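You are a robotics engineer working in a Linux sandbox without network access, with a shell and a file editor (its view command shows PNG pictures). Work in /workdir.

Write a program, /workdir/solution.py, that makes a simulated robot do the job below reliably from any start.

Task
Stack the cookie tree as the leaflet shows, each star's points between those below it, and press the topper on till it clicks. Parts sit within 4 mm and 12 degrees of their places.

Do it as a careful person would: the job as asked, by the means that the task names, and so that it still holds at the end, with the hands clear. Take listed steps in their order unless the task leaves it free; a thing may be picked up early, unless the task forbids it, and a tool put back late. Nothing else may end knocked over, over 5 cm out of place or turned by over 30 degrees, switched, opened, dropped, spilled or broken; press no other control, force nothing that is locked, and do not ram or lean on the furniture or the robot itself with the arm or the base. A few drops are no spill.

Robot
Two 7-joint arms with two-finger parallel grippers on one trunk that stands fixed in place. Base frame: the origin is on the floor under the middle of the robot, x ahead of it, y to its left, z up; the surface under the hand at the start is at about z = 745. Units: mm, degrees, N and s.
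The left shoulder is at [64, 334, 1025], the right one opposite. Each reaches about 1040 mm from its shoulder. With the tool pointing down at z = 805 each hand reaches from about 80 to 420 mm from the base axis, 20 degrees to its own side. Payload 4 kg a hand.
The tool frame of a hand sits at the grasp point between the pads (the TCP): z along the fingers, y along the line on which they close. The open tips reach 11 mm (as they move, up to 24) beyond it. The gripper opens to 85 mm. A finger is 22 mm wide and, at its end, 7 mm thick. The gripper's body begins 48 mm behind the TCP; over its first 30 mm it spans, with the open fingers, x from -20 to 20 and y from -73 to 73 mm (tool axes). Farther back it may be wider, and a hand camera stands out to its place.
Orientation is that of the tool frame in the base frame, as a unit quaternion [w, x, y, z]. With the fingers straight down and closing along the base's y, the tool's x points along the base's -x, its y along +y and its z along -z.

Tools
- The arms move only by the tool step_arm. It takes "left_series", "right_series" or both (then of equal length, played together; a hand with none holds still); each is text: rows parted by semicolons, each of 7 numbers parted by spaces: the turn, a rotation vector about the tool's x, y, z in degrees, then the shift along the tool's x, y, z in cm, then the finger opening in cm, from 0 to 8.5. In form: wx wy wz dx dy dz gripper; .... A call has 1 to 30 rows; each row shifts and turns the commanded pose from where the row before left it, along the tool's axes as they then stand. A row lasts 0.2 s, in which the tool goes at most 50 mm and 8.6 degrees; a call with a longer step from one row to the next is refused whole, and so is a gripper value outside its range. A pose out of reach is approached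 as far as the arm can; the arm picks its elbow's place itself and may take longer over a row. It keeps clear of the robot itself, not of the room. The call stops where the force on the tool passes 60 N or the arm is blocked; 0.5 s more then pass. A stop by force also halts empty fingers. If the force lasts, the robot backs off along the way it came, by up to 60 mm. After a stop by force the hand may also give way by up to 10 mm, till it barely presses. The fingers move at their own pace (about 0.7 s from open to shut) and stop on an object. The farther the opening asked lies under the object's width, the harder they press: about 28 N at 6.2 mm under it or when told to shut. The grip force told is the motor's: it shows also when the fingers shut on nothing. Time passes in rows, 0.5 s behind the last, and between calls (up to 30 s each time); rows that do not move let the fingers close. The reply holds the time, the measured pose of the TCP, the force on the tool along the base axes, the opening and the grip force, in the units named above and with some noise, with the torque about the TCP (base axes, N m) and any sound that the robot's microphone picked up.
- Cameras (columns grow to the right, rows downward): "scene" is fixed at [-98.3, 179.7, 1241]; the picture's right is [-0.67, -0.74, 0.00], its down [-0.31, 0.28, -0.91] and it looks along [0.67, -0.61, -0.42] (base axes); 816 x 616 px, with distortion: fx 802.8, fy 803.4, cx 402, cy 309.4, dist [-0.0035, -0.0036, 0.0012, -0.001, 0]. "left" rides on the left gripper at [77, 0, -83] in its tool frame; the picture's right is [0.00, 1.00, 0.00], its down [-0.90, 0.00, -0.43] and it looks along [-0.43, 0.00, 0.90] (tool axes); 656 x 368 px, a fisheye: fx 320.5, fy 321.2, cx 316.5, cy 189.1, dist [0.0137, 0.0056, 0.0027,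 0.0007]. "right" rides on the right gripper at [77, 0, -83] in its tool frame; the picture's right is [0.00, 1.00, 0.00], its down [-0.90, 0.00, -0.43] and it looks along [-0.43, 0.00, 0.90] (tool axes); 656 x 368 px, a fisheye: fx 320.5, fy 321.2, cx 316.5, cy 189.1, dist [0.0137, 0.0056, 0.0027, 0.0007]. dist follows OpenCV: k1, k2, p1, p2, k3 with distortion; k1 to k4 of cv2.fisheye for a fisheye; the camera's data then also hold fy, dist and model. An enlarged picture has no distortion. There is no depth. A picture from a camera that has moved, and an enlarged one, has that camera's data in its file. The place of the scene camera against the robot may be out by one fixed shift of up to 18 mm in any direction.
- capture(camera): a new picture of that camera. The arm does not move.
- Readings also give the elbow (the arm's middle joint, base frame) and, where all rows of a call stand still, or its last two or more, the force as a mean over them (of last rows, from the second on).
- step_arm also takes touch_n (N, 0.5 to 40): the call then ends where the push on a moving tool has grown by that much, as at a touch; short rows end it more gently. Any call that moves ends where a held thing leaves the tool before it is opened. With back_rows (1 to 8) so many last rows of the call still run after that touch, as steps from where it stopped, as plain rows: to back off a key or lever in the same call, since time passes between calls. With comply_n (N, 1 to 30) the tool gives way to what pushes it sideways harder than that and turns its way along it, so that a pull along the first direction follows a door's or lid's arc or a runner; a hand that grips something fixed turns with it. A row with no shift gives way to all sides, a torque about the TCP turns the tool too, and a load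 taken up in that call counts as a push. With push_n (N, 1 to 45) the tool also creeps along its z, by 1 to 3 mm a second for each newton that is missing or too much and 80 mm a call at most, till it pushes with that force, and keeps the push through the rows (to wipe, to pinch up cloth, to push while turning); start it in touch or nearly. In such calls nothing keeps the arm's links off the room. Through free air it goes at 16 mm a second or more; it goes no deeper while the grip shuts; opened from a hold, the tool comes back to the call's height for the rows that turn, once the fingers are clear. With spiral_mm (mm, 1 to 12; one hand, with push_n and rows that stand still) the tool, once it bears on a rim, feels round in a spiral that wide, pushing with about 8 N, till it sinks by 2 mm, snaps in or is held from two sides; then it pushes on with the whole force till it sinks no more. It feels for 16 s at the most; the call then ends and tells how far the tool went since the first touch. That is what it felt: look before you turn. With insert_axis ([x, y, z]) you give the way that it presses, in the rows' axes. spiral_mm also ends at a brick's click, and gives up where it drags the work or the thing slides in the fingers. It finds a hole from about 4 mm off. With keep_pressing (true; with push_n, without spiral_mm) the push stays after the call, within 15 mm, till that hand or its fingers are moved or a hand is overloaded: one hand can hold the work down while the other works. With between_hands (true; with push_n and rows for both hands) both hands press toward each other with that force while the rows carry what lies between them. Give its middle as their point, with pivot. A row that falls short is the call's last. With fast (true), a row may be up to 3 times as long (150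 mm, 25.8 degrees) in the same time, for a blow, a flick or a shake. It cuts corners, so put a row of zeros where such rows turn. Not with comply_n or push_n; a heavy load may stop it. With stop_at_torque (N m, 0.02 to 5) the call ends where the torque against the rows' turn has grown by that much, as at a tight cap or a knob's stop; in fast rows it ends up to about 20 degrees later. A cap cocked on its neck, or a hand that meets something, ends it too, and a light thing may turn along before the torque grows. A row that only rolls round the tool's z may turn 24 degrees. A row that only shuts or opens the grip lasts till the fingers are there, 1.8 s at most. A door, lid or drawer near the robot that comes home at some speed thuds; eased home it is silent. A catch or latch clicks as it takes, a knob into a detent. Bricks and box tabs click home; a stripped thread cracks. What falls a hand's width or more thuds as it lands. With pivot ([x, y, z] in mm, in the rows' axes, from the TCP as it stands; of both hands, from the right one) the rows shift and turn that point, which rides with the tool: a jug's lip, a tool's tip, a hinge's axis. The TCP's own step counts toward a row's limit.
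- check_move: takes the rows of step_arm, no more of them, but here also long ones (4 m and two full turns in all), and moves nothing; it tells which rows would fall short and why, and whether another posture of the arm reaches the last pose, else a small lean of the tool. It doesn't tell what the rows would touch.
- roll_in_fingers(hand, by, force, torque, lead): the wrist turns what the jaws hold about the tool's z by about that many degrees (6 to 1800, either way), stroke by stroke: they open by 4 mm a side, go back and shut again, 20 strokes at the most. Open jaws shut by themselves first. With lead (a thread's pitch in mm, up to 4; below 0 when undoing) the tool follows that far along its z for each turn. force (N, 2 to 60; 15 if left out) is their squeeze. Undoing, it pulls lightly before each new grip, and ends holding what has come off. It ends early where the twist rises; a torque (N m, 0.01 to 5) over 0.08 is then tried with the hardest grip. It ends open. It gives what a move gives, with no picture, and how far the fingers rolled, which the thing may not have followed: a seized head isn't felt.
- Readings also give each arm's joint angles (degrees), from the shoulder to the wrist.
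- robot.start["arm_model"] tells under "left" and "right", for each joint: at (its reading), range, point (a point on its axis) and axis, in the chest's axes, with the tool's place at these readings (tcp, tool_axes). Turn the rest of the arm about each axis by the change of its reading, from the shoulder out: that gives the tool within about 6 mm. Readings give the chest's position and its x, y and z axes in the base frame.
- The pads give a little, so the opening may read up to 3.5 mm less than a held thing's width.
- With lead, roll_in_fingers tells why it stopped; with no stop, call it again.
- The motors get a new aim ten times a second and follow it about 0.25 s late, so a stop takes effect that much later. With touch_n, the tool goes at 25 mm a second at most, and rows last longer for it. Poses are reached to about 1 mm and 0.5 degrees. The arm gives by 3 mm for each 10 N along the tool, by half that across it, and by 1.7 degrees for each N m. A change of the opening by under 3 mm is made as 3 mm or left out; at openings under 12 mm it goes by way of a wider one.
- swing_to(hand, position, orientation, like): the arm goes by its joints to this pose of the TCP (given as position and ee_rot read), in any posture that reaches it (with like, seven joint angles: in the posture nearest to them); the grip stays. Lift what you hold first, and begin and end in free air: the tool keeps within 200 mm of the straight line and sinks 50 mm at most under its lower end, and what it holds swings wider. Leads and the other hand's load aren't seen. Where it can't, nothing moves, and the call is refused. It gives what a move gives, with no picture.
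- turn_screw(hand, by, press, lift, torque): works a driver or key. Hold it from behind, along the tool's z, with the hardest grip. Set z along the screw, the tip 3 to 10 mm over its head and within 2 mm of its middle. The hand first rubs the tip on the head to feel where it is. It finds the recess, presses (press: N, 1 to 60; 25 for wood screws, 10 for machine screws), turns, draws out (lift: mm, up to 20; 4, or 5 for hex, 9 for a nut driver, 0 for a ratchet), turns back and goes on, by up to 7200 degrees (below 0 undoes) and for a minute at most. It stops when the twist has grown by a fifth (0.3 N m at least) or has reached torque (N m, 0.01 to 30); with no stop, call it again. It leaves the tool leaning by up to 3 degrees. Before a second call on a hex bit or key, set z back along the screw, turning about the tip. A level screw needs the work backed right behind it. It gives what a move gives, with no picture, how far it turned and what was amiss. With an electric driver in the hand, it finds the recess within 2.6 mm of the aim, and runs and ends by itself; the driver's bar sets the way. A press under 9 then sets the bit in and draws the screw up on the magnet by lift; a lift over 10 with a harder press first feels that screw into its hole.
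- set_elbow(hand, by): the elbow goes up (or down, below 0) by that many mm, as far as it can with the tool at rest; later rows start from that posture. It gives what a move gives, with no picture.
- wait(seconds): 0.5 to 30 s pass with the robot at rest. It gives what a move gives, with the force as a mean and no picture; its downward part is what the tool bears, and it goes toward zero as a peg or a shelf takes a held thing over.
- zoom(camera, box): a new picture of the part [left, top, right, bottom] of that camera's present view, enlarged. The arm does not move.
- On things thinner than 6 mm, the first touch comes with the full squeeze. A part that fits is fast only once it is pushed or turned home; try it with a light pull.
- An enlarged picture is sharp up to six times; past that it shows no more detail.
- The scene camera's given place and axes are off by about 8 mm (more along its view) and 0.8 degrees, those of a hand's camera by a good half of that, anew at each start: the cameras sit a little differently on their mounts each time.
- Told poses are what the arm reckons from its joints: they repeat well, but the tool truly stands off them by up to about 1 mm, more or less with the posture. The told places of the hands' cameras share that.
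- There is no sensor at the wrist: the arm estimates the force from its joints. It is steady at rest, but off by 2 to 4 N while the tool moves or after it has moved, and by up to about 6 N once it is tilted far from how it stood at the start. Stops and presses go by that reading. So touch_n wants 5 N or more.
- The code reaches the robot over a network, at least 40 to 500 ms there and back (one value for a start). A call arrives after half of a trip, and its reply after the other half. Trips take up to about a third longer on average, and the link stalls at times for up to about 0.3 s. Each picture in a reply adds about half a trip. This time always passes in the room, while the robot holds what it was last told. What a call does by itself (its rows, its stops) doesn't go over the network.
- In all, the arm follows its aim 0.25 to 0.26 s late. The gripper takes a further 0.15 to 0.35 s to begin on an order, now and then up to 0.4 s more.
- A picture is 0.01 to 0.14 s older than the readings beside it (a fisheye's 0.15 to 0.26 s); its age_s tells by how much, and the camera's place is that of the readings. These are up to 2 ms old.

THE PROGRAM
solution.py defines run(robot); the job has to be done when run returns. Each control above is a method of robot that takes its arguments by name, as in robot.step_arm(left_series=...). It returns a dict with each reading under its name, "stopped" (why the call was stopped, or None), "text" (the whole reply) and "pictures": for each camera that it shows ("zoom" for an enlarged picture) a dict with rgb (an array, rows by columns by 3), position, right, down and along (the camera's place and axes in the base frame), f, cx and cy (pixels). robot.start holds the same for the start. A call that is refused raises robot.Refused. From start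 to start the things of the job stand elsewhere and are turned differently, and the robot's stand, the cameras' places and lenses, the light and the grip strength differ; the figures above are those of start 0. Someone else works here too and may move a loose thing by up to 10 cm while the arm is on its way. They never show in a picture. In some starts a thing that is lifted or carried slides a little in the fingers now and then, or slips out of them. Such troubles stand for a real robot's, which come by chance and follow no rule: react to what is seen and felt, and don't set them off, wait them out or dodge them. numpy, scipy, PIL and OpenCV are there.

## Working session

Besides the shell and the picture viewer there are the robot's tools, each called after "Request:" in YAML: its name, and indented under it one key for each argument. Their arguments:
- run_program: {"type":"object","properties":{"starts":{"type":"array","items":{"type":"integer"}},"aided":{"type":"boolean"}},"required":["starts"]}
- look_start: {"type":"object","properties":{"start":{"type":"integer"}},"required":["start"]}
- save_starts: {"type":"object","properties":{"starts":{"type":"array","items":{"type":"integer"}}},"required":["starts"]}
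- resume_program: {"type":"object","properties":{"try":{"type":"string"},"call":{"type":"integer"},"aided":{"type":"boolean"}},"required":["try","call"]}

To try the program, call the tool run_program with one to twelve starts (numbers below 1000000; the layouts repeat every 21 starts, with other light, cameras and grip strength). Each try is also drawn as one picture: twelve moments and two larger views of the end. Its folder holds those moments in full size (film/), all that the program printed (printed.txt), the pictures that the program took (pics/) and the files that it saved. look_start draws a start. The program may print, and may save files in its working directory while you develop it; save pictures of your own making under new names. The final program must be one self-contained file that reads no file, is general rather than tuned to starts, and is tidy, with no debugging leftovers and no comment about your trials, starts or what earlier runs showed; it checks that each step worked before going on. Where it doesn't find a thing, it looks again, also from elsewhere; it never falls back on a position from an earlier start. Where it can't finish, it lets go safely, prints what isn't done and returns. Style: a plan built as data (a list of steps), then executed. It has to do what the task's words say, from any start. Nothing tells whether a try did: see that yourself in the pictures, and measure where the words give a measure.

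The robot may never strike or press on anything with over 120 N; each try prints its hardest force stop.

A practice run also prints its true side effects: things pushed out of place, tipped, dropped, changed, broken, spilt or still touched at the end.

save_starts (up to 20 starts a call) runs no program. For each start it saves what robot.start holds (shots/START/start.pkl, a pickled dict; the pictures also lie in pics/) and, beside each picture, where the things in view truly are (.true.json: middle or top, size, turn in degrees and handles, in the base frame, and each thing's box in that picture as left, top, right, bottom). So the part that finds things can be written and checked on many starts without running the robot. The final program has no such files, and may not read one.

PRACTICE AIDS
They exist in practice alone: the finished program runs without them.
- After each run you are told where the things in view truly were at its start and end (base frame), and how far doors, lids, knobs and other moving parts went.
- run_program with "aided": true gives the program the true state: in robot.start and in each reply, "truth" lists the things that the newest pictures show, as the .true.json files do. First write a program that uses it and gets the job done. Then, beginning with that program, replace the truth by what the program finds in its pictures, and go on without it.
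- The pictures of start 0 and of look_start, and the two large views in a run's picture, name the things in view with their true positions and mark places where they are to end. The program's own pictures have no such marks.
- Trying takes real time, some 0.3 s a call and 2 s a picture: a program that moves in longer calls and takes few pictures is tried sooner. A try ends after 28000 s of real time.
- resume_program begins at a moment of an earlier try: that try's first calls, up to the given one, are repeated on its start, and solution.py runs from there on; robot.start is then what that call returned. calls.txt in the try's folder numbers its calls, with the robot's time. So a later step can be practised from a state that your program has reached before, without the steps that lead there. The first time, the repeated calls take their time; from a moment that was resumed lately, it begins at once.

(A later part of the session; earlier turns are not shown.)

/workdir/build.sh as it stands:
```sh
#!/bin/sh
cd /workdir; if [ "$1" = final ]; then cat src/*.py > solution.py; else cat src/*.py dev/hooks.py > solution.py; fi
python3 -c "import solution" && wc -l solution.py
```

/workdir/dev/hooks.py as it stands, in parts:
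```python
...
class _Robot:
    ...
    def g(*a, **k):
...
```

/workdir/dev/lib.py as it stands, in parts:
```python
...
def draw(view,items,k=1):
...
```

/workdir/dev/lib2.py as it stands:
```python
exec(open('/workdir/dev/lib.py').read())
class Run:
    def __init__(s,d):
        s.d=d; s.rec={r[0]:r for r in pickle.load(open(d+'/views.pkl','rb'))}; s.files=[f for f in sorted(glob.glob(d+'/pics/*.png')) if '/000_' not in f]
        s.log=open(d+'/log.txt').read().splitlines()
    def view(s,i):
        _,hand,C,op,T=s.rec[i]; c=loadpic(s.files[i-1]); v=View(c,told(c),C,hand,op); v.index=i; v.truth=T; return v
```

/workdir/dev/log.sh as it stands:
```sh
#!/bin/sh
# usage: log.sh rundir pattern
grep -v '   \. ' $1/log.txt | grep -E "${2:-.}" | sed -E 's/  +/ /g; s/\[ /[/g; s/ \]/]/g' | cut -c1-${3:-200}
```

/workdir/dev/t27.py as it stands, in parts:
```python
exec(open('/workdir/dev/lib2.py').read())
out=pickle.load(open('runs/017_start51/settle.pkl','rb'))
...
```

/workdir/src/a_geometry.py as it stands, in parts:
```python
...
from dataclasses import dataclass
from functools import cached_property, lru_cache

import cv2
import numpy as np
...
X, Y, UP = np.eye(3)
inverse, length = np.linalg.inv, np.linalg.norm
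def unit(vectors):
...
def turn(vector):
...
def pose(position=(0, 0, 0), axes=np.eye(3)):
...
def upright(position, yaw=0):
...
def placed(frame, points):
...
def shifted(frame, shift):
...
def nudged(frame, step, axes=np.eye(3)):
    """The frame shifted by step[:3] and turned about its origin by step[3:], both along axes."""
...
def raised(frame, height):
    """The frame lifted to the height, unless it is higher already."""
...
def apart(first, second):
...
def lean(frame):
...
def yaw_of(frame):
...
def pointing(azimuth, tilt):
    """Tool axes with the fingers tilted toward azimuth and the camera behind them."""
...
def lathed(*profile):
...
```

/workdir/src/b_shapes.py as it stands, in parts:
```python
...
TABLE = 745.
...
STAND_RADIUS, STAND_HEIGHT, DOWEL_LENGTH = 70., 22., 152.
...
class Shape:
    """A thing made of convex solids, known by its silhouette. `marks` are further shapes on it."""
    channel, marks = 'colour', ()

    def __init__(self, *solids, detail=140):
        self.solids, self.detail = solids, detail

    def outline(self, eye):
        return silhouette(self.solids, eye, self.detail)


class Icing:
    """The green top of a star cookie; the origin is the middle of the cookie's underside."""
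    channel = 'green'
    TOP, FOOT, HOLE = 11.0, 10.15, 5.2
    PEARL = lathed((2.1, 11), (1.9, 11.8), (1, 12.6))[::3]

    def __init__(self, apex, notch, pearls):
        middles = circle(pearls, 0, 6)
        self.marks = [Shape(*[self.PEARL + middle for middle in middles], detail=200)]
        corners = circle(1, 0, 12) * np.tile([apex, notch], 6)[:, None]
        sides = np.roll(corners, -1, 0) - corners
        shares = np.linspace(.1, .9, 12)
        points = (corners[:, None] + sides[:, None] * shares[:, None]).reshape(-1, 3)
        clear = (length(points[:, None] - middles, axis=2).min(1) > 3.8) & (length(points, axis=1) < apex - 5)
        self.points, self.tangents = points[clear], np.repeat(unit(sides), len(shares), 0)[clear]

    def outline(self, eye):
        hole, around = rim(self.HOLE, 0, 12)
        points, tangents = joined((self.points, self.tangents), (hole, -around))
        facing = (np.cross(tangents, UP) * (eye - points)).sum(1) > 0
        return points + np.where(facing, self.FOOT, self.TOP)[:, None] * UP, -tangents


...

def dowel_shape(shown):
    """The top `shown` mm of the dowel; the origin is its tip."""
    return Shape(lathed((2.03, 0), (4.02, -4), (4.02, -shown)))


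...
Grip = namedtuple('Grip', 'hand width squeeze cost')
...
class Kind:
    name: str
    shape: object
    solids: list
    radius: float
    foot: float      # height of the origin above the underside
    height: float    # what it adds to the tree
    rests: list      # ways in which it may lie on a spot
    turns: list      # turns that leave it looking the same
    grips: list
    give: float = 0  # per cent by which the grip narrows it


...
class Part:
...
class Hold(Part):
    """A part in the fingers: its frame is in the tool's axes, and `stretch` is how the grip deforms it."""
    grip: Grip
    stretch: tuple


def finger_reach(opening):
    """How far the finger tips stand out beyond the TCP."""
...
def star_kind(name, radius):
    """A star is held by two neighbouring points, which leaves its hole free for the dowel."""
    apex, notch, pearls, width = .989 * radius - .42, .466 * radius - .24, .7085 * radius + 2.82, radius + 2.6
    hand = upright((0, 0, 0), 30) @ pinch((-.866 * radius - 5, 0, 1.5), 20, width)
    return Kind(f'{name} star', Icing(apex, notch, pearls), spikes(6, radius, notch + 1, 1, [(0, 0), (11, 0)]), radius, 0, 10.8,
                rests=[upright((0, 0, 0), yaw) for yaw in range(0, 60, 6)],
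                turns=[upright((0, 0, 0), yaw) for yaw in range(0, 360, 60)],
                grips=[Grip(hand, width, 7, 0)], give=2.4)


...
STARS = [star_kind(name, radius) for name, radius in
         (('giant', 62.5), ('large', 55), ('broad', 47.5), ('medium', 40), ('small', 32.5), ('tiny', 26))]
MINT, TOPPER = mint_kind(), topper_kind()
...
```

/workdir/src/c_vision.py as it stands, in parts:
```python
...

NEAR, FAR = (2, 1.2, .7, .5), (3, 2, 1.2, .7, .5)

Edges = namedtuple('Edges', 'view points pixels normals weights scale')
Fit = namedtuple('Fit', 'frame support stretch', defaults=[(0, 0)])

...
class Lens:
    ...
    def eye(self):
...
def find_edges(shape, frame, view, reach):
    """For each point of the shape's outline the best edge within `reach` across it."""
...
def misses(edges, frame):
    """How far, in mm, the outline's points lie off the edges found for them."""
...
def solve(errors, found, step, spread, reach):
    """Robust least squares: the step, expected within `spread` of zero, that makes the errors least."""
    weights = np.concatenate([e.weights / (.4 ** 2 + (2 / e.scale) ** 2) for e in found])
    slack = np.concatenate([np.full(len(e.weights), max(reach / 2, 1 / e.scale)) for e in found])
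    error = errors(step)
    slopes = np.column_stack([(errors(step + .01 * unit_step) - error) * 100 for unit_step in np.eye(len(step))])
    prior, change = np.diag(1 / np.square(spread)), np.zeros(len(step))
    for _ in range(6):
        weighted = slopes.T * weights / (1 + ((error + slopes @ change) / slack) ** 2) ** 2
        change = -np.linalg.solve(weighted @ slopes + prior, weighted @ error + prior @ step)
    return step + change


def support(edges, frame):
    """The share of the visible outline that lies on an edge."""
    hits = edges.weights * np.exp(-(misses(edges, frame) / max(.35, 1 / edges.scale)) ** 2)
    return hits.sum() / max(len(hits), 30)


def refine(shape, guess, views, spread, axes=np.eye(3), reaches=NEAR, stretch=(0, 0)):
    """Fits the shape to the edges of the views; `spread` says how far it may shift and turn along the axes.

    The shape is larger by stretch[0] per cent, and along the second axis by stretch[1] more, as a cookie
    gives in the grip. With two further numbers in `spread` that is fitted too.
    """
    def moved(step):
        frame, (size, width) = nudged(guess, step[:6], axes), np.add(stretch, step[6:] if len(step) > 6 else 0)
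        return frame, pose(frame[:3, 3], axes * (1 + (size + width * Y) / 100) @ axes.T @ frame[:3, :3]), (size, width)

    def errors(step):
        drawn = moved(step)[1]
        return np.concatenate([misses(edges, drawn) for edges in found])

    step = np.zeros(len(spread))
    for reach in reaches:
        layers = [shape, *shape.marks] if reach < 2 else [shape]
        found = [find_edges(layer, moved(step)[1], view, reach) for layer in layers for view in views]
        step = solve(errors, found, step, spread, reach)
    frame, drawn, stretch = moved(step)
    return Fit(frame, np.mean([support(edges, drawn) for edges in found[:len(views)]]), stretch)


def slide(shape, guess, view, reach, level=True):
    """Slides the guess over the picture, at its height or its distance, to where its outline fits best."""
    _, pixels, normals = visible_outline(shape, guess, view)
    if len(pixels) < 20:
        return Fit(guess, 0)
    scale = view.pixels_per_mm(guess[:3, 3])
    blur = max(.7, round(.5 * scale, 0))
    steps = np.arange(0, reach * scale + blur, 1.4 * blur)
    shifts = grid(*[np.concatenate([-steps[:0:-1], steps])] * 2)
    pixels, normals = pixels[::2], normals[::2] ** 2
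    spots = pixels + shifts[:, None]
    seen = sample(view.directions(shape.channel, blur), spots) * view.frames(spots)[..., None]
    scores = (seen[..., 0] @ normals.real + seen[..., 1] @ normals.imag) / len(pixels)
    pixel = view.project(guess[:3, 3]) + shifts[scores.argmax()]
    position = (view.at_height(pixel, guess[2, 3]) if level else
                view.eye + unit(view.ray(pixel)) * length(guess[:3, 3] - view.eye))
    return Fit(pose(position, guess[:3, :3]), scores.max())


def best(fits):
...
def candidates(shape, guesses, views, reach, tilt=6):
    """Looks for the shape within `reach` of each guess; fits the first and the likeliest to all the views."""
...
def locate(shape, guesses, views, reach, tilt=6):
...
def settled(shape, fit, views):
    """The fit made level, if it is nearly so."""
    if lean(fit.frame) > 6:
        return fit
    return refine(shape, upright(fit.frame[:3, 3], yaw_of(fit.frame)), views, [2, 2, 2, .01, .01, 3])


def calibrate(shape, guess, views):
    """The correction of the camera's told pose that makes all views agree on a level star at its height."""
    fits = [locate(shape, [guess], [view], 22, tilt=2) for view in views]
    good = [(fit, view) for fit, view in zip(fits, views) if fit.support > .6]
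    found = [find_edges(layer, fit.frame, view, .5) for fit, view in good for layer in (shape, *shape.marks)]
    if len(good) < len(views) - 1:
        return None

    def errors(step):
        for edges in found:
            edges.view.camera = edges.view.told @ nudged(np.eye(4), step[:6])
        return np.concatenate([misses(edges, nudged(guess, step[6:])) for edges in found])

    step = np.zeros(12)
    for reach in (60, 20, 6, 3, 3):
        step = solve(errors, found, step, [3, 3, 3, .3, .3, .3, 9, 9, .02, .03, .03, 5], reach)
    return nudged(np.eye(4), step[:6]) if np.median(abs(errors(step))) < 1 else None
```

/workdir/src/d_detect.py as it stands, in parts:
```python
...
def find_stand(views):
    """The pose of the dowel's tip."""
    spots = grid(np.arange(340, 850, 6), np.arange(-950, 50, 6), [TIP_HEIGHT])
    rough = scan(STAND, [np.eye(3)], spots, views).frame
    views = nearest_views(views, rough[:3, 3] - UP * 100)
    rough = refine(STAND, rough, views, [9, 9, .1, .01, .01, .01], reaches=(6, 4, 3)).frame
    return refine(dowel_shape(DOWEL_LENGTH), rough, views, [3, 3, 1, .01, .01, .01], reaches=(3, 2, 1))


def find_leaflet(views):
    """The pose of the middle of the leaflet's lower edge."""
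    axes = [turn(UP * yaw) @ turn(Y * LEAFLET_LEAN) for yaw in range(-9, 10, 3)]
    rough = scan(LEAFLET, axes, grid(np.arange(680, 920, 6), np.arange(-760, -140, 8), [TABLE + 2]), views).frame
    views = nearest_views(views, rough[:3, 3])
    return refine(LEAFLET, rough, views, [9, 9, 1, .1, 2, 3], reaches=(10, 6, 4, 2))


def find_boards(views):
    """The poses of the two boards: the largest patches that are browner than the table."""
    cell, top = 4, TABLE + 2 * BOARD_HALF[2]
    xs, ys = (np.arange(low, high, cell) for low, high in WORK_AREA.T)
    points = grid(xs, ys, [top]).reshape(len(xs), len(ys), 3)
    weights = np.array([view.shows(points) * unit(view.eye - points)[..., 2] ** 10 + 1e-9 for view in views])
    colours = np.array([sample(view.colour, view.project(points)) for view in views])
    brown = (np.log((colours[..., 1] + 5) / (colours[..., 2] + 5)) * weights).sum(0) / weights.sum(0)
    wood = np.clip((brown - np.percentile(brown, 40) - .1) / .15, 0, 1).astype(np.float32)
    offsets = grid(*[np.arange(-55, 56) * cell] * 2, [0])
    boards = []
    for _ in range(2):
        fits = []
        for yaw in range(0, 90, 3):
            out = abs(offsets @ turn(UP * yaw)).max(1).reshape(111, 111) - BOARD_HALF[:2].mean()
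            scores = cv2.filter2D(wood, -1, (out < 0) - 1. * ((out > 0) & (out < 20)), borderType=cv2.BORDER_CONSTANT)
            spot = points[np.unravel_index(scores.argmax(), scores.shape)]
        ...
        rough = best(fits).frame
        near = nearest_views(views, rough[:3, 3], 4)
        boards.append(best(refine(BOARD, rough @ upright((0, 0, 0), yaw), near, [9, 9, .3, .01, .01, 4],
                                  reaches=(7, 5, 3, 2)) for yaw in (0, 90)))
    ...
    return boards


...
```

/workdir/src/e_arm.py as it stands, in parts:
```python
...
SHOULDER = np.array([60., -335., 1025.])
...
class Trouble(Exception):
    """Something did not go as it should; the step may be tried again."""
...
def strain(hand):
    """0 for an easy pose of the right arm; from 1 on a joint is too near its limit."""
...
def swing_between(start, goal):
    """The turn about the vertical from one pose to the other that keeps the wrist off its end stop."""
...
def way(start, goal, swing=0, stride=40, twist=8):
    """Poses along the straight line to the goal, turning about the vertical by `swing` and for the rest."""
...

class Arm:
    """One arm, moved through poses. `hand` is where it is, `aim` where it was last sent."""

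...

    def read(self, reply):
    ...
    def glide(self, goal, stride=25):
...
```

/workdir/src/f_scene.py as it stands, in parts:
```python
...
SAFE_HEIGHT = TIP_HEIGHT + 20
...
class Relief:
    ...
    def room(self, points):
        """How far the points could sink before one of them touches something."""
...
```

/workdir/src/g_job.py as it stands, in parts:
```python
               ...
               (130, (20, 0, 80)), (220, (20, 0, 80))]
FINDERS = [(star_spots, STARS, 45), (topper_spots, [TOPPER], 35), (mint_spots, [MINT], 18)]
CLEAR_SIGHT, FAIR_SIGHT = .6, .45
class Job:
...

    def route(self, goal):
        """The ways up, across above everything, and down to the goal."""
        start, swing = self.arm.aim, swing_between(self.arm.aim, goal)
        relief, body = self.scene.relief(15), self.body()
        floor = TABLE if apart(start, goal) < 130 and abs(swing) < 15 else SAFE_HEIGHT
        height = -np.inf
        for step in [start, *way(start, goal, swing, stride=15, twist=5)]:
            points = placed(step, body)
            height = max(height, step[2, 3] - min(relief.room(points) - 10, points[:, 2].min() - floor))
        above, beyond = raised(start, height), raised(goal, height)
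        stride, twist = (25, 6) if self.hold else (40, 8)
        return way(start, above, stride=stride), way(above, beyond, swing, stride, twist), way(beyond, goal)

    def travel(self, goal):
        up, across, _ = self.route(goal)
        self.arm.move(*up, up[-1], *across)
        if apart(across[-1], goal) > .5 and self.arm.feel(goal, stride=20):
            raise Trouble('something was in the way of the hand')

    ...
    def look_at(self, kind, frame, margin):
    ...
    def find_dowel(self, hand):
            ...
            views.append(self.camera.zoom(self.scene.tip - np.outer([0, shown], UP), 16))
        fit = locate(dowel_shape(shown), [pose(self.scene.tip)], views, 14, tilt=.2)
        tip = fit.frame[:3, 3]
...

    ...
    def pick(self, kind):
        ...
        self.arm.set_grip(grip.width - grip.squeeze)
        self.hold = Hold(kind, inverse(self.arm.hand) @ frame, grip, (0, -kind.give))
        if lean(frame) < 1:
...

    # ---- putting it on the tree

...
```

View /tmp/s.png

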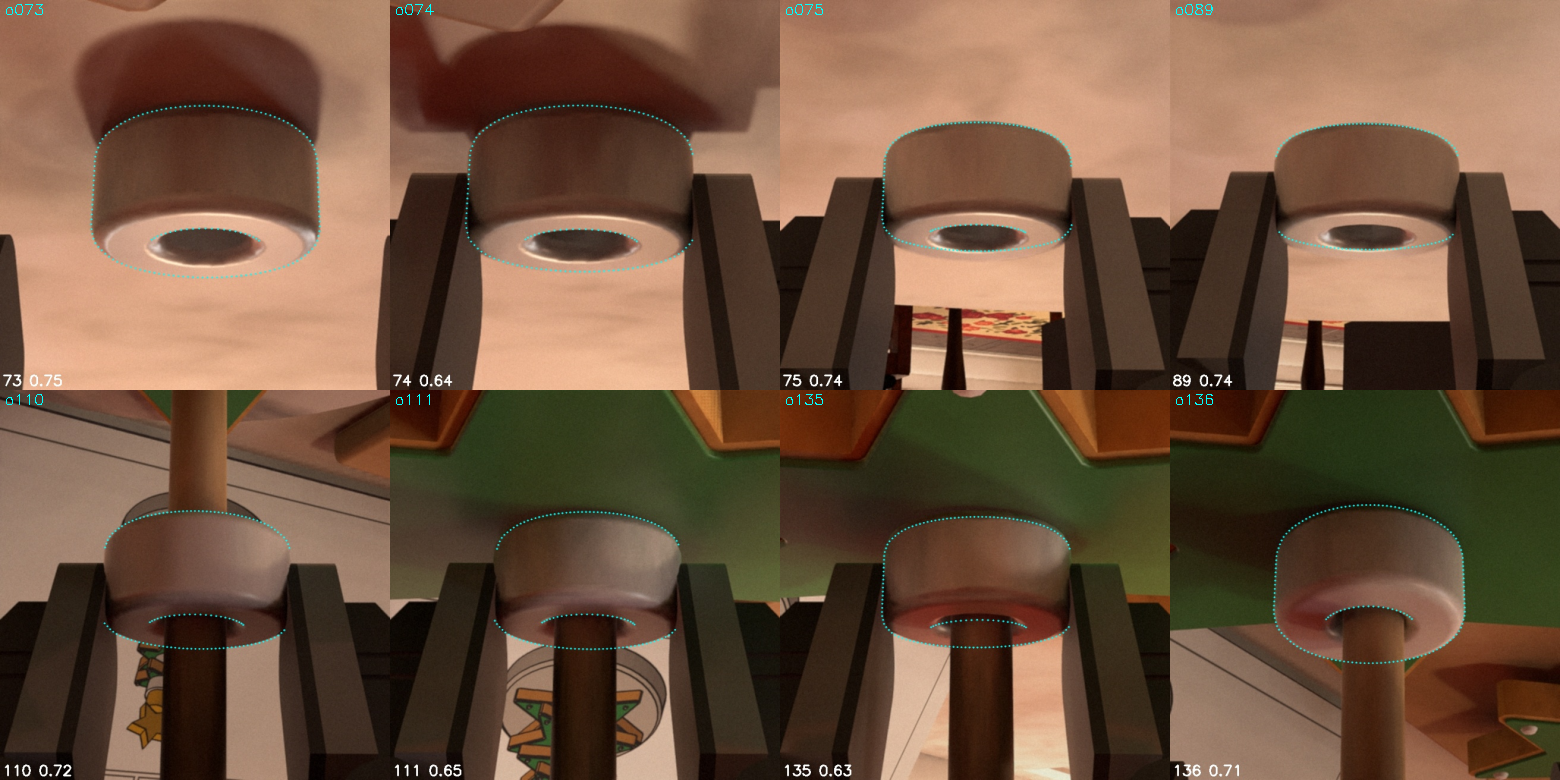

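```bash
cd /workdir && cp -r src src_v16 && python3 - <<'EOF'
import re
def sub(path, old, new, count=1):
    s=open(path).read()
    assert s.count(old)>=1, (path, old)
    if count==1: assert s.count(old)==1, (path, old, s.count(old))
    open(path,'w').write(s.replace(old,new))
A,B,C,D,E,F,G=[f'src/{n}.py' for n in 'a_geometry b_shapes c_vision d_detect e_arm f_scene g_job'.split()]
sub(A,"from functools import cached_property, lru_cache\n","from functools import cached_property, lru_cache\nfrom itertools import cycle\n")
# shapes
sub(B,'''    channel, marks = 'colour', ()

    def __init__(self, *solids''','''    channel, marks, soft = 'colour', (), False

    def __init__(self, *solids''')
sub(B,"    channel = 'green'\n","    channel, soft = 'green', True\n")
sub(B,'''def dowel_shape(shown):
    """The top `shown` mm of the dowel; the origin is its tip."""
    return Shape(lathed((2.03, 0), (4.02, -4), (4.02, -shown)))
''','''class Dowel(Shape):
    """The tip and the sides of the top `shown` mm of the dowel; the origin is the tip."""

    def __init__(self, shown):
        super().__init__(lathed((2.03, 0), (4.02, -4), (4.02, -shown)))
        self.shown = shown

    def outline(self, eye):
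        points, tangents = super().outline(eye)
        above_cut = points[:, 2] > .01 - self.shown
        return points[above_cut], tangents[above_cut]
''')
sub(B,"    channel, marks = 'colour', ()\n\n    def __init__(self, *outlines","    channel, marks, soft = 'colour', (), False\n\n    def __init__(self, *outlines")
sub(B,"    give: float = 0  # per cent by which the grip narrows it\n","")
sub(B,"    stretch: tuple\n","    stretch: tuple = (0, 0, 0)\n")
sub(B,"grips=[Grip(hand, width, 7, 0)], give=2.4)","grips=[Grip(hand, width, 7, 0)])")
# vision
sub(C,"NEAR, FAR = (2, 1.2, .7, .5), (3, 2, 1.2, .7, .5)\n","NEAR, FAR = (2, 1.2, .7, .5), (3, 2, 1.2, .7, .5)\nVIEW_SLACK = .5\n")
sub(C,"defaults=[(0, 0)])","defaults=[(0, 0, 0)])")
s=open(C).read()
a=s.index('    error = errors(step)\n'); b=s.index('def support(')
s=s[:a]+'''    error, free = errors(step), np.eye(len(step))[np.flatnonzero(spread)]
    slopes = np.column_stack([(errors(step + .01 * unit_step) - error) * 100 for unit_step in free])
    prior, change = np.diag(1 / np.square(free @ spread)), np.zeros(len(free))
    for _ in range(6):
        weighted = slopes.T * weights / (1 + ((error + slopes @ change) / slack) ** 2) ** 2
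        change = -np.linalg.solve(weighted @ slopes + prior, weighted @ error + prior @ free @ step)
    return step + change @ free


'''+s[b:]
a=s.index('def refine('); b=s.index('def slide(')
s=s[:a]+'''def deformation(stretch):
    """A cookie narrowed in its plane along some line (the first two numbers) and grown all round, in per cent."""
    along, askew, grown = stretch
    size = 100 + grown - np.hypot(np.hypot(along, askew), .3) + .3
    return pose(axes=np.array([[size + along, askew, 0], [askew, size - along, 0], 100 * UP]) / 100)


def refine(shape, guess, views, spread, axes=np.eye(3), reaches=NEAR, stretch=(0, 0, 0), give=(1, 1, 0)):
    """Fits the shape to the edges of the views; `spread` says how far it may shift and turn along the axes.

    The stretch of a soft shape may change by `give`. All views but the last may be a little out of place.
    """
    def drawn(step):
        frame = nudged(guess, step[:6], axes) @ deformation(stretch + step[6:9])
        offsets = np.append(step[9:], [0, 0]).reshape(-1, 2)
        return [shifted(frame, view.camera[:3, :2] @ offset) for view, offset in zip(views, offsets)]

    def errors(step):
        return np.concatenate([misses(edges, frame) for edges, frame in zip(found, cycle(drawn(step)))])

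    spread = np.concatenate([spread, np.multiply(give, shape.soft), [VIEW_SLACK] * (2 * len(views) - 2)])
    step = np.zeros(len(spread))
    for reach in reaches:
        layers = [shape, *shape.marks] if reach < 2 else [shape]
        found = [find_edges(layer, frame, view, reach) for layer in layers for view, frame in zip(views, drawn(step))]
        step = solve(errors, found, step, spread, reach).clip(-4 * spread, 4 * spread)
    agreement = np.mean([support(edges, frame) for edges, frame in zip(found, drawn(step))])
    return Fit(nudged(guess, step[:6], axes), agreement, stretch + step[6:9])


'''+s[b:]
s=s.replace("views, [2, 2, 2, .01, .01, 3])","views, [2, 2, 2, 0, 0, 3], stretch=fit.stretch)")
s=s.replace("[3, 3, 3, .3, .3, .3, 9, 9, .02, .03, .03, 5]","[3, 3, 3, .3, .3, .3, 9, 9, 0, 0, 0, 5]")
open(C,'w').write(s)
sub(D,"[9, 9, .1, .01, .01, .01]","[9, 9, 0, 0, 0, 0]")
sub(D,"refine(dowel_shape(DOWEL_LENGTH), rough, views, [3, 3, 1, .01, .01, .01]","refine(Dowel(DOWEL_LENGTH), rough, views, [3, 3, 1, 0, 0, 0]")
sub(D,"[9, 9, 1, .1, 2, 3]","[9, 9, 1, 0, 2, 3]")
sub(D,"[9, 9, .3, .01, .01, 4]","[9, 9, .3, 0, 0, 4]")
# arm
sub(E,'''class Arm:
''','''def eased(hand):
    """The pose with the fingers straight down, drawn in to where the wrist can turn freely."""
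    out = (hand[:3, 3] - SHOULDER) * [1, 1, 0]
    return pose(hand[:3, 3] - unit(out) * max(0, length(out) - 480), pointing(yaw_of(hand), 0))


def through(knots, stride, twist):
    return [step for start, goal in zip(knots, knots[1:]) for step in way(start, goal, swing_between(start, goal), stride, twist)]


class Arm:
''')
s=open(G).read()
a=s.index('    def route(self'); b=s.index('    def travel(')
s=s[:a]+'''    def route(self, goal):
        """The ways up, across above everything, and down to the goal; with a detour if the wrist needs one."""
        start, relief, body = self.arm.aim, self.scene.relief(15), self.body()
        near = apart(start, goal) < 130 and abs(swing_between(start, goal)) < 15
        stride, twist = (25, 6) if self.hold else (40, 8)
        for knots in ([start, goal], [start, eased(start), eased(goal), goal]):
            height = -np.inf
            for step in [start, *through(knots, 15, 5)]:
                points = placed(step, body)
                height = max(height, step[2, 3] - relief.room(points) + 10,
                             step[2, 3] - points[:, 2].min() + (TABLE if near else SAFE_HEIGHT))
            across = through([raised(knot, height) for knot in knots], stride, twist)
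            if near or max(map(strain, across)) <= max(1, strain(across[0]), strain(across[-1])):
                break
        return way(start, raised(start, height), stride=stride), across, way(across[-1], goal)

'''+s[b:]
s=s.replace("locate(dowel_shape(shown), [pose(self.scene.tip)], views, 14, tilt=.2)","locate(Dowel(shown), [pose(self.scene.tip)], views, 14, tilt=0)")
a=s.index("        self.hold = Hold(kind, inverse(self.arm.hand) @ frame, grip, (0"); b=s.index('    # ---- putting it on the tree')
s=s[:a]+'''        self.hold = Hold(kind, inverse(self.arm.hand) @ frame, grip)
        self.gauge(frame)
        self.arm.glide(shifted(self.arm.aim, UP * 20), stride=7)
        self.check_hold()

    def gauge(self, frame):
        """Learns how the grip deforms the part, while it still lies where it was measured."""
        hold, view = self.hold, self.look_at(self.hold.kind, frame, 8)
        spread = [.3, 1, .3, .5, .5, 2] if lean(frame) < 1 else [.7, 1, .7, 3, 3, 3]
        fit = refine(hold.kind.shape, frame, [view], spread, view.hand[:3, :3], (3, *FAR), give=(3, 3, 4))
        if fit.support > FAIR_SIGHT:
            hold.frame, hold.stretch = inverse(view.hand) @ fit.frame, fit.stretch

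    def check_hold(self):
        """Measures how the part sits in the fingers now, and gives its pose."""
        hold, shape = self.hold, self.hold.kind.shape
        if abs(self.arm.opening - hold.grip.width) > 4.5:
            self.hold = None
            raise Trouble(f'the {hold.kind.name} is not in the fingers')
        view = self.look_at(hold.kind, self.arm.hand @ hold.frame, 12)
        expected = view.hand @ hold.frame

        def fitted(guess, spread, reaches):
            return refine(shape, guess, [view], spread, view.hand[:3, :3], reaches, hold.stretch, (0, 0, 0))

        fit = fitted(expected, [1, 1, 1, 1, 1.5, 1], NEAR)
        if fit.support < .68:
            pads = view.hand @ pose(UP * (finger_reach(hold.grip.width) - 8))
            pivoted = [pads @ pose(axes=turn(Y * angle)) @ inverse(pads) @ expected for angle in range(-40, 41, 5)]
            slid = sorted((slide(shape, guess, view, 10, level=False) for guess in pivoted), key=lambda fit: -fit.support)
            other = best(fitted(guess.frame, [3, 2, 3, 2, 6, 2], FAR) for guess in slid[:4])
            fit = other if other.support > fit.support + .15 else fit
        if fit.support < FAIR_SIGHT:
            raise Trouble(f'the {hold.kind.name} has moved too far in the fingers')
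        if apart(fit.frame, expected) > 1.2 or lean(inverse(expected) @ fit.frame) > 2:
            hold.frame = inverse(view.hand) @ fit.frame
        return view.hand @ hold.frame

'''+s[b:]
s=s.replace("(mint_spots, [MINT], 18)","(mint_spots, [MINT], 22)")
open(G,'w').write(s)
EOF
./build.sh
cat > dev/t28.py <<'EOF'
exec(open('/workdir/dev/lib2.py').read())
import re
KINDS=STARS+[MINT,TOPPER]
def eig(st):
    w,V=np.linalg.eigh(deformation(st)[:2,:2]); return (w-1)*100
for d in sorted(glob.glob('runs/016_*')):
    R=Run(d); cur=None
    for l in R.log:
        m=re.search(r'put on part \d+, the (.*) \(',l)
        if m: cur=[k for k in KINDS if k.name==m.group(1)][0]
        m=re.search(r'follow_up \[(\d+)\] \S+ \[(.*?)\] y(\S+) l(\S+) .*\| .*? (\[.*\])',l)
        if m and cur and float(m.group(4))<1:
            i=int(m.group(1)); p=np.array(m.group(2).split(),float); yaw=float(m.group(3))
            if p[2]<742: p=np.array([397.5,-662.6,745])
            v1,v2=R.view(i),R.view(i+1); sh=cur.shape; t=time.time()
            f1=refine(sh,slide(sh,upright(p,yaw),v1,10).frame,[v1],[2,2,1.5,2,2,4],reaches=FAR); f1s=settled(sh,f1,[v1])
            f2=refine(sh,slide(sh,f1s.frame,v2,4).frame,[v1,v2],[2,2,1.5,2,2,4],reaches=FAR); f2s=settled(sh,f2,[v1,v2])
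            out=f'{d[-2:]} {i} {cur.name[:6]} one {f1.support:.2f} {f1s.frame[:3,3]} two {f2.support:.2f} {f2s.frame[:3,3]} {eig(f2s.stretch)}'
            if i+2 in R.rec and R.rec[i+2][3]<R.rec[i+1][3]-5:
                v=R.view(i+2); g=refine(sh,f2s.frame,[v],[.3,1,.3,.5,.5,2],v.hand[:3,:3],(3,*FAR),give=(3,3,4))
                v4=R.view(i+3); ex=v4.hand@inverse(v.hand)@g.frame
                h=refine(sh,ex,[v4],[1,1,1,1,1.5,1],v4.hand[:3,:3],NEAR,g.stretch,(0,0,0))
                out+=f' g {g.support:.2f} {(g.frame-f2s.frame)[:3,3]@turn(UP*yaw_of(v.hand))} l{lean(g.frame):.1f} {eig(g.stretch)} h {h.support:.2f} {(h.frame-ex)[:3,3]@turn(UP*yaw_of(v.hand))} l{lean(inverse(ex)@h.frame):.1f}'
            print(re.sub(r' +',' ',out))
EOF
python3 dev/t28.py
```

```text
1547 solution.py
42 59 giant one 0.88 [ 572.07 -190.19 761.24] two 0.89 [ 572.46 -189.96 761.14] [-0.13 0.09] g 0.91 [-0.1 -0.03 -0.26] l0.3 [-2.08 -0.17] h 0.91 [ 0.05 -0.02 -0.05] l0.0
42 72 mint one 0.81 [471.9 -22.62 751.44] two 0.71 [471.76 -22.53 751.25] [0. 0.] g 0.65 [ 0.1 -1.14 0.22] l0.5 [0. 0.] h 0.68 [ 0.71 -0.09 -0.52] l2.3
42 86 mint one 0.85 [438.56 -75.31 751.58] two 0.78 [438.16 -75.23 751.49] [0. 0.] g 0.62 [-0.2 -0.17 -0.34] l0.3 [0. 0.] h 0.70 [ 0.38 -0.07 -0.61] l3.4
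42 100 mint one 0.83 [427.79 -59.78 751.66] two 0.76 [427.66 -59.75 751.57] [0. 0.] g 0.73 [ 0.06 -1.04 -0.22] l0.1 [0. 0.] h 0.85 [ 0.44 -0.01 -0.08] l0.1
42 113 large one 0.87 [ 572.82 -678.9 761.61] two 0.90 [ 572.54 -678.85 761.33] [-0.22 0.13] g 0.89 [ 0.05 -0.28 0.11] l0.5 [-2.52 0.38] h 0.86 [0.14 0.01 0.2 ] l0.3
42 125 mint one 0.86 [ 379.71 -662.49 751.67] two 0.86 [ 379.91 -662.28 751.6 ] [0. 0.] g 0.84 [-0.01 -0.08 -0.18] l0.3 [0. 0.] h 0.83 [ 0.24 0.01 -0.08] l0.0
42 137 broad one 0.85 [ 694.25 -243.78 761.45] two 0.81 [ 694.18 -243.86 761.26] [-0.2 0.12] g 0.77 [ 0.02 -0.01 0.04] l0.3 [-2.27 -0.7 ] h 0.68 [0.01 0.01 0.04] l0.1
42 149 mint one 0.84 [ 514.21 -388.59 752.05] two 0.80 [ 514.01 -388.15 751.56] [0. 0.] g 0.78 [ 0.04 -0.52 -0.06] l0.2 [0. 0.] h 0.84 [ 0.59 0.02 -0.19] l0.2
42 161 medium one 0.85 [ 694.41 -623.95 761.82] two 0.88 [ 694.45 -624.09 761.53] [-0.17 0.11] g 0.86 [ 0.08 -0.47 0.14] l0.3 [-2.79 -0.41] h 0.11 [-0.15 -0.11 -0.72] l1.1
42 173 mint one 0.84 [ 448.95 -481.24 752.02] two 0.82 [ 449.02 -480.68 751.38] [0. 0.] g 0.86 [0.21 0. 0.25] l0.2 [0. 0.] h 0.93 [ 0.7 -0.03 -0.2 ] l0.2
42 184 small one 0.86 [ 687.12 -129.02 760.76] two 0.88 [ 687. -128.71 761.25] [-0.15 0.1 ] g 0.88 [0.07 0.03 0.12] l0.2 [-2.2 0.01] h 0.81 [ 0.13 -0.02 -0.05] l0.1
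42 195 mint one 0.83 [ 556.07 -861.13 751.53] two 0.80 [ 556.1 -861.08 751.5 ] [0. 0.] g 0.89 [ 0.11 -0.3 0.09] l0.3 [0. 0.] h 0.82 [ 0.63 0.06 -0.2 ] l0.3
42 206 tiny s one 0.93 [ 687.48 -739.13 761.75] two 0.93 [ 687.31 -739.03 761.34] [-0.23 0.13] g 0.92 [ 0.16 -0.57 0.28] l0.3 [-2.69 -0.19] h 0.85 [ 0.12 -0.03 -0.18] l0.2
42 222 tiny s one 0.89 [ 549.8 -390.08 745.78] two 0.88 [ 549.84 -390.28 745.31] [-0.25 0.14] g 0.86 [ 0.11 -0.28 0.2 ] l0.0 [-2.71 -0.65] h 0.88 [0.07 0.06 0.07] l0.2
42 238 tiny s one 0.87 [ 550.43 -390.92 745.74] two 0.88 [ 550.09 -390.64 745.62] [-0.36 0.16] g 0.87 [ 0. -0.61 -0. ] l0.2 [-2.33 -0.53] h 0.87 [ 0.18 -0.03 -0.07] l0.1
42 272 tiny s one 0.87 [ 550.95 -390.03 745.93] two 0.88 [ 550.92 -390.08 745.47] [-0.26 0.14] g 0.87 [ 0.1 -0.57 0.17] l0.2 [-2.87 -0.62] h 0.85 [0.04 0.01 0.03] l0.1
42 288 tiny s one 0.87 [ 550.34 -390.46 745.87] two 0.88 [ 550.15 -390.23 745.52] [-0.3 0.15] g 0.86 [-0.06 -0.55 -0.12] l0.1 [-2.36 -0.45] h 0.87 [0.08 0. 0.01] l0.1
51 41 giant one 0.76 [ 478.17 -217.19 761.57] two 0.78 [ 477.8 -216.96 761.24] [-0.69 0.21] g 0.81 [ 0.04 -0.16 0.07] l0.2 [-4.13 -0.9 ] h 0.75 [ 0.22 -0.02 -0.13] l0.1
51 66 large one 0.85 [ 571.5 -730.73 761.06] two 0.87 [ 571.47 -730.18 761.31] [-0.66 0.21] g 0.88 [ 0.05 -0.21 0.12] l0.7 [-5.08 1.22] h 0.86 [ 0.26 -0.01 -0.11] l0.1
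51 86 large one 0.76 [ 398.81 -663.02 744.1 ] two 0.78 [ 398.92 -662.41 744.58] [-2.26 0.26]
51 126 large one 0.77 [ 398.8 -663.11 744.14] two 0.78 [ 399.16 -662.71 744.5 ] [-2.27 0.27]
```

```bash
cd /workdir && dev/log.sh runs/016_start42 'TROUBLE|=====|dowel|SEATED|hold|gauge|follow|inspect|SET' 200 | sed -n '/put on part 7/,/put on part 8/p'; python3 dev/sheet.py /tmp/s.png 4 390 runs/016_start42/o{162,163,164,167}.jpg
```

```text
[727.2 c406] ===== put on part 7, the medium star (real 1523)
[735.6 c410] follow_up [161] 0.84 [694.5 -623.9 761.8] y9.0 l0.0 moved [0.9 0.2 -0.1] | medium st [694.0, -625.0, 766.0] y-51.0 t0
[741.1 c413] follow_up [161, 162] 0.87 [694.8 -623.8 761.3] y9.1 l0.0 moved [0.3 0.1 -0.4] | medium st [694.0, -625.0, 766.0] y-51.0 t0
[744.5 c416] gauge 163 0.85 [0.3 -2.5] [0.5 -0.2 0.] vs plan [0.7 0.5 0.3]
[746.8 c418] hold 164 0.72 ch [8.1 -0.1 10.5] [0.4 21.3 -0.2] tip [12. -207.1 -151.] y11.7 l21.3 | medium st [692.0, -627.0, 774.0] y-50.0 t21
[753.8 c423] dowel 0.81 z919.1 [680.3 -419. 919.1] hand [642.6 -443.1 1004.1] y32.0 l138.7 | marble co [679.0, -421.0, 832.0] y2.0 t0
[753.8 c424] hold 167 0.29 ch [0. 0. 0.] [-0. 0.2 -0.] tip [-19.7 29.5 60.9] y2.8 l0.1 | medium st [659.0, -391.0, 985.0] y-57.0 t0
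[757.3 c427] hold 168 0.29 ch [0. -0. -0.] [0. -0. -0.] tip [0.2 -0.3 10.3] y2.8 l0.1 | medium st [679.0, -421.0, 934.0] y-57.0 t0
[760.9 c430] hold 169 0.24 ch [0.1 -0. -0.] [0. 0. 0.] tip [0.5 -0.5 -13.2] y2.3 l0.1 | medium st [679.0, -421.0, 911.0] y-58.0 t0
[764.1 c432] hold 170 0.31 ch [0.1 0. -0.1] [0.2 -0.1 -0.1] tip [0. -0.4 -48.3] y2.3 l0.3 | medium st [679.0, -421.0, 876.0] y-58.0 t0
[767.2 c434] hold 171 0.21 ch [0.2 -0. -0.2] [0.1 0. -0.] tip [0.4 0.3 -82.4] y2.5 l0.1 | marble co [679.0, -421.0, 832.0] y2.0 t0
[770.6 c437] SEATED medium star 172 0.77 [0.8 0.4 0.5] dyaw 0.1 | marble co [679.0, -421.0, 832.0] y2.0 t0
[770.6 c437] ===== put on part 8, the mint (real 1635)
```

View /tmp/s.png

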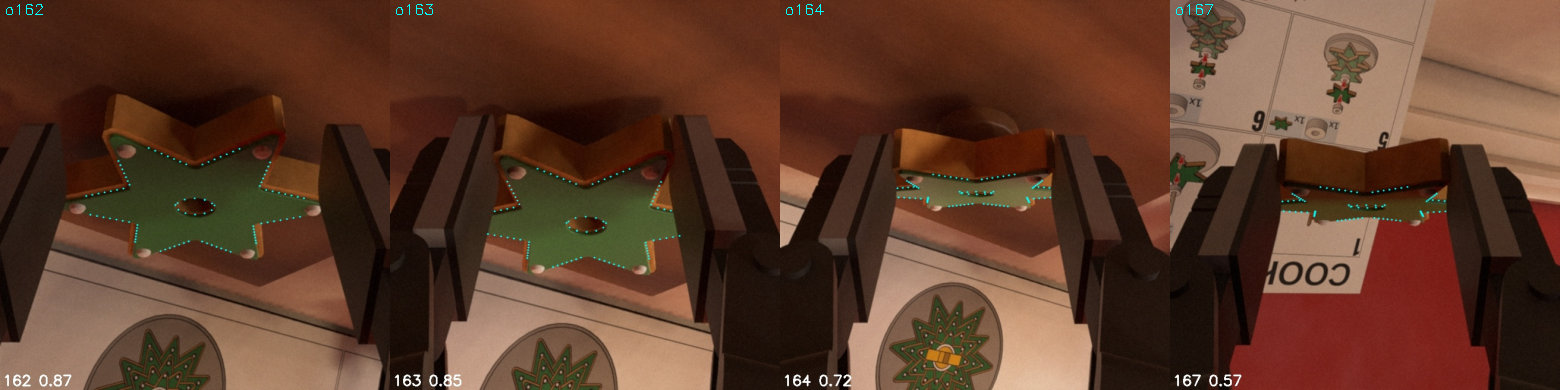

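```bash
cd /workdir && cat > dev/t29.py <<'EOF'
exec(open('/workdir/dev/lib2.py').read())
import re
for d in sorted(glob.glob('runs/016_*')):
    R=Run(d); last=[]; n=0
    for l in R.log:
        m=re.search(r'locate (\w+) \[(\d+), (\d+)\] \[(.*?)\]',l)
        if m: last.append((m.group(1),int(m.group(2)),int(m.group(3)),max(map(float,m.group(4).split(',')))))
        m=re.search(r'inspect \[(.*?)\] (.*)',l)
        if m and last:
            typ,i,j,_=last[-1]; old=max(x[3] for x in last if x[1]==i); last=[]
            g=np.array(m.group(1).split(),float); views=[R.view(i),R.view(j)]
            kinds={'Icing':STARS,'Mint':[MINT],'Shape':[TOPPER]}[typ]; t=time.time()
            if typ=='Icing' and n>8: continue
            n+=typ=='Icing'
            res=[(f.support,k.name[:5],f.frame,Part(k,f.frame).bottom) for k in kinds for f in candidates(k.shape,[shifted(r,g) for r in k.rests],views,22)]
            res.sort(key=lambda r:-r[0]); b=res[0]; oth=[r for r in res if r[1]!=b[1]]
            T=min(views[1].truth,key=lambda t:length((g-t['centre'])[:2]))
            print(re.sub(' +',' ',f"{d[-2:]} {i} old {old:.2f} new {b[0]:.2f} {b[1]} {b[2][:3,3]} l{lean(b[2]):.0f} bot {b[3]:.1f} all {[ (round(float(r[0]),2),round(lean(r[2]))) for r in res[1:4]] if typ=='Mint' else ''} other {oth[0][0] if oth else 0:.2f} t{time.time()-t:.1f} | {T['name'][:8]} {T['centre']} {T['tilt']}"))
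        if 'dowel' in l: last=[]
EOF
python3 dev/t29.py
```

```text
42 13 old 0.69 new 0.87 giant [ 571.58 -188.92 760.49] l0 bot 760.2 all other 0.34 t1.7 | giant st [572.0, -190.0, 766.0] 0
42 15 old 0.81 new 0.91 large [ 571.97 -679.12 761.31] l0 bot 760.9 all other 0.44 t1.9 | large st [572.0, -680.0, 766.0] 0
42 17 old 0.73 new 0.93 broad [ 694.19 -245.03 761.22] l0 bot 761.0 all other 0.34 t2.0 | broad st [694.0, -245.0, 766.0] 0
42 19 old 0.74 new 0.90 mediu [ 693.95 -624.6 760.8 ] l0 bot 760.6 all other 0.30 t1.5 | medium s [694.0, -625.0, 766.0] 0
42 21 old 0.89 new 0.95 small [ 687.71 -130.38 760.08] l1 bot 759.7 all other 0.35 t1.8 | small st [687.0, -130.0, 766.0] 0
42 23 old 0.47 new 0.91 tiny [ 687.15 -739.83 760.41] l1 bot 760.1 all other 0.37 t1.7 | tiny sta [687.0, -740.0, 766.0] 0
42 25 old 0.77 new 0.81 toppe [ 532.42 -790.42 752.92] l0 bot 752.9 all other 0.00 t0.5 | gold sug [532.0, -790.0, 781.0] 0
42 27 old 0.68 new 0.77 mint [ 378.69 -663.16 751.52] l0 bot 745.5 all [(0.58, 31), (0.57, 27), (0.56, 27)] other 0.00 t1.5 | ring min [379.0, -664.0, 751.0] 0
42 29 old 0.65 new 0.82 mint [ 554.24 -862.04 750.86] l3 bot 744.3 all [(0.56, 44), (0.54, 47), (0.52, 42)] other 0.00 t1.3 | ring min [554.0, -862.0, 751.0] 0
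42 31 old 0.77 new 0.78 mint [472.65 -24.64 749.7 ] l1 bot 743.5 all [(0.6, 36), (0.56, 34), (0.56, 34)] other 0.00 t1.6 | ring min [472.0, -24.0, 751.0] 0
42 33 old 0.70 new 0.83 mint [ 448.25 -482.11 750.38] l1 bot 744.2 all [(0.67, 8), (0.66, 8), (0.57, 21)] other 0.00 t1.6 | ring min [448.0, -482.0, 751.0] 0
42 35 old 0.77 new 0.78 mint [ 513.95 -389.72 750.33] l1 bot 744.2 all [(0.59, 20), (0.57, 25), (0.51, 31)] other 0.00 t1.7 | ring min [514.0, -390.0, 751.0] 0
42 37 old 0.37 new 0.42 mint [ 615.14 -197.67 768.11] l71 bot 754.9 all [(0.36, 94), (0.35, 94), (0.23, 2)] other 0.00 t1.7 | pale coo [627.0, -195.0, 753.0] 0
42 39 old 0.56 new 0.69 mint [ 798.33 -780.41 751.86] l2 bot 745.6 all [(0.52, 67), (0.52, 67), (0.39, 32)] other 0.00 t2.0 | ring min [798.0, -780.0, 751.0] 0
42 41 old 0.34 new 0.38 mint [ 576.24 -227.37 770.61] l63 bot 757.4 all [(0.36, 90), (0.31, 70), (0.09, 1)] other 0.00 t1.8 | giant st [572.0, -190.0, 766.0] 0
42 43 old 0.78 new 0.80 mint [ 514.02 -389.99 749.87] l1 bot 743.6 all [(0.71, 44), (0.63, 48), (0.6, 34)] other 0.00 t1.7 | ring min [514.0, -390.0, 751.0] 0
42 45 old 0.41 new 0.43 mint [ 588.15 -228.98 774.03] l72 bot 760.9 all [(0.31, 67), (0.3, 91), (0.13, 1)] other 0.00 t1.7 | pale coo [627.0, -195.0, 753.0] 0
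42 53 old 0.72 new 0.87 tiny [ 689.32 -739.08 761.75] l0 bot 761.6 all other 0.27 t2.4 | tiny sta [687.0, -740.0, 766.0] 0
42 55 old 0.34 new 0.36 mint [ 613.29 -194.42 766.77] l69 bot 753.6 all [(0.35, 45), (0.33, 94), (0.24, 6)] other 0.00 t1.7 | pale coo [627.0, -195.0, 753.0] 0
42 57 old 0.70 new 0.74 mint [ 798.07 -781.54 750.62] l2 bot 744.3 all [(0.55, 69), (0.54, 74), (0.39, 21)] other 0.00 t2.0 | ring min [798.0, -780.0, 751.0] 0
42 76 old 0.31 new 0.32 mint [ 695.74 -418.83 808.68] l24 bot 798.8 all [(0.22, 90), (0.21, 85), (0.17, 4)] other 0.00 t1.3 | marble c [679.0, -421.0, 832.0] 0
42 84 old 0.75 new 0.88 mint [439.25 -75.85 750.72] l1 bot 744.5 all [(0.7, 53), (0.7, 51), (0.57, 27)] other 0.00 t1.7 | ring min [439.0, -77.0, 751.0] 0
42 90 old 0.37 new 0.37 mint [ 687.44 -408.58 792.32] l91 bot 779.8 all [(0.37, 26), (0.36, 90), (0.26, 5)] other 0.00 t1.3 | marble c [679.0, -421.0, 832.0] 0
42 98 old 0.85 new 0.88 mint [428.92 -60.22 750.85] l1 bot 744.6 all [(0.71, 53), (0.7, 52), (0.7, 50)] other 0.00 t1.9 | ring min [428.0, -61.0, 751.0] 0
42 212 old 0.23 new 0.72 small [ 679.68 -420.71 858.77] l0 bot 858.6 all other 0.31 t2.4 | ring min [680.0, -420.0, 784.0] 0
42 220 old 0.80 new 0.94 tiny [ 549.7 -390.02 744.81] l0 bot 744.8 all other 0.55 t2.1 | tiny sta [550.0, -391.0, 750.0] 0
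51 13 old 0.77 new 0.86 giant [ 477.01 -216.89 760.83] l1 bot 760.0 all other 0.33 t1.9 | giant st [478.0, -217.0, 766.0] 0
51 15 old 0.87 new 0.89 large [ 569.61 -729.95 760.56] l1 bot 759.9 all other 0.45 t2.1 | large st [572.0, -730.0, 766.0] 0
51 17 old 0.78 new 0.90 broad [ 609.53 -233.12 760.2 ] l0 bot 759.9 all other 0.31 t2.5 | broad st [611.0, -232.0, 766.0] 0
51 19 old 0.75 new 0.87 mediu [ 691.62 -676.28 761.44] l1 bot 760.8 all other 0.44 t1.8 | medium s [694.0, -675.0, 766.0] 0
51 21 old 0.89 new 0.93 small [ 568.26 -125.82 760.27] l0 bot 760.0 all other 0.36 t2.4 | small st [569.0, -125.0, 766.0] 0
51 23 old 0.69 new 0.90 tiny [ 685.51 -797.13 755.63] l1 bot 755.1 all other 0.34 t2.7 | tiny sta [687.0, -790.0, 766.0] 0
51 25 old 0.67 new 0.84 toppe [ 529.51 -840.96 752.34] l1 bot 752.2 all other 0.00 t0.6 | gold sug [532.0, -840.0, 781.0] 0
51 27 old 0.91 new 0.94 mint [ 716.46 -585.09 755.98] l38 bot 744.4 all [(0.94, 39), (0.94, 38), (0.67, 7)] other 0.00 t1.5 | ring min [718.0, -583.0, 757.0] 38
51 29 old 0.66 new 0.79 mint [ 416.72 -493.71 750.2 ] l2 bot 743.9 all [(0.59, 34), (0.57, 32), (0.54, 30)] other 0.00 t1.8 | ring min [418.0, -494.0, 751.0] 0
51 31 old 0.64 new 0.82 mint [ 388.63 -565.4 750.15] l1 bot 743.9 all [(0.59, 32), (0.59, 33), (0.56, 29)] other 0.00 t1.8 | ring min [390.0, -566.0, 751.0] 0
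51 33 old 0.64 new 0.84 mint [ 552.58 -936.2 749.89] l3 bot 743.3 all [(0.58, 39), (0.58, 44), (0.57, 44)] other 0.00 t1.5 | ring min [555.0, -936.0, 751.0] 0
51 35 old 0.80 new 0.89 mint [ 699.09 -454.54 749.75] l2 bot 743.4 all [(0.6, 35), (0.6, 36), (0.51, 27)] other 0.00 t1.7 | ring min [701.0, -453.0, 751.0] 0
51 37 old 0.43 new 0.44 mint [ 515.75 -198.95 774.58] l70 bot 761.4 all [(0.41, 73), (0.36, 98), (0.13, 7)] other 0.00 t1.7 | pale coo [532.0, -205.0, 753.0] 0
51 39 old 0.71 new 0.94 mint [455.52 -80.86 756.73] l47 bot 744.4 all [(0.94, 47), (0.93, 47), (0.7, 5)] other 0.00 t1.7 | ring min [456.0, -80.0, 758.0] 46
51 76 old 0.38 new 0.67 giant [ 562.71 -486.85 767.22] l0 bot 766.7 all other 0.40 t2.1 | giant st [562.0, -486.0, 772.0] 0
51 84 old 0.76 new 0.94 large [ 397.86 -662.8 744.67] l1 bot 744.2 all other 0.41 t2.1 | large st [399.0, -663.0, 750.0] 0
51 88 old 0.31 new 0.60 giant [ 559.88 -491.57 771.14] l1 bot 769.9 all other 0.38 t2.2 | giant st [562.0, -486.0, 772.0] 0
51 100 old 0.41 new 0.41 mint [ 647.74 -236.93 765.67] l87 bot 753.0 all [(0.38, 69), (0.37, 70), (0.22, 6)] other 0.00 t1.8 | broad st [611.0, -232.0, 766.0] 0
51 114 old 0.43 new 0.43 mint [ 648.15 -236.7 766.42] l87 bot 753.7 all [(0.37, 69), (0.37, 70), (0.22, 12)] other 0.00 t1.9 | broad st [611.0, -232.0, 766.0] 0
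51 140 old 0.46 new 0.47 mint [ 644.54 -249.69 767.17] l81 bot 754.2 all [(0.4, 82), (0.38, 70), (0.25, 9)] other 0.00 t1.8 | broad st [611.0, -232.0, 766.0] 0
51 142 old 0.34 new 0.35 mint [ 590.33 -145.32 771.67] l65 bot 758.5 all [(0.31, 69), (0.22, 14), (0.15, 70)] other 0.00 t1.8 | small st [569.0, -125.0, 766.0] 0
51 144 old 0.19 new 0.20 mint [ 629.09 -274.87 773.32] l4 bot 766.6 all [(0.18, 83), (0.17, 68), (0.14, 46)] other 0.00 t1.8 | broad st [611.0, -232.0, 766.0] 0
```

```bash
cd /workdir && cat > dev/t30.py <<'EOF'
exec(open('/workdir/dev/lib2.py').read())
R=Run('runs/016_start51'); views=[R.view(23),R.view(24)]; k=STARS[5]; g=np.array([682.9,-791.7,755.])
fs=candidates(k.shape,[shifted(r,g) for r in k.rests],views,22)
for f in fs: print(f.support,f.frame[:3,3],f.stretch,lean(f.frame))
for v in views:
    f=refine(k.shape,best(fs).frame,[v],[3,3,3,2,2,2]); print(v.eye,f.support,f.frame[:3,3],f.stretch,lean(f.frame))
cv2.imwrite('/tmp/s.png',np.hstack([draw(v,[(k.shape,refine(k.shape,best(fs).frame,[v],[3,3,3,2,2,2]).frame)]) for v in views]))
EOF
python3 dev/t30.py
```

```text
0.19836057192726164 [ 698.95 -780.36  760.82] [0.03 0.   0.  ] 2.308608415661968
0.838846220459 [ 683.53 -791.39  759.61] [ 0.14 -0.17  0.  ] 0.5393822010798986
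0.8347833467851236 [ 683.3  -790.82  760.  ] [-0.04 -0.14  0.  ] 0.6511930715738106
0.8987548182029969 [ 685.51 -797.13  755.63] [ 0.06 -1.11  0.  ] 1.2317536901347683
[ 636.89 -464.57  989.65] 0.9151788539913454 [ 684.18 -795.63  757.4 ] [ 0.91 -0.18  0.  ] 0.48849985480081226
[ 569.5  -483.17  989.74] 0.9012392935545265 [ 685.08 -795.29  756.87] [0.83 0.17 0.  ] 0.36161071488358326
```

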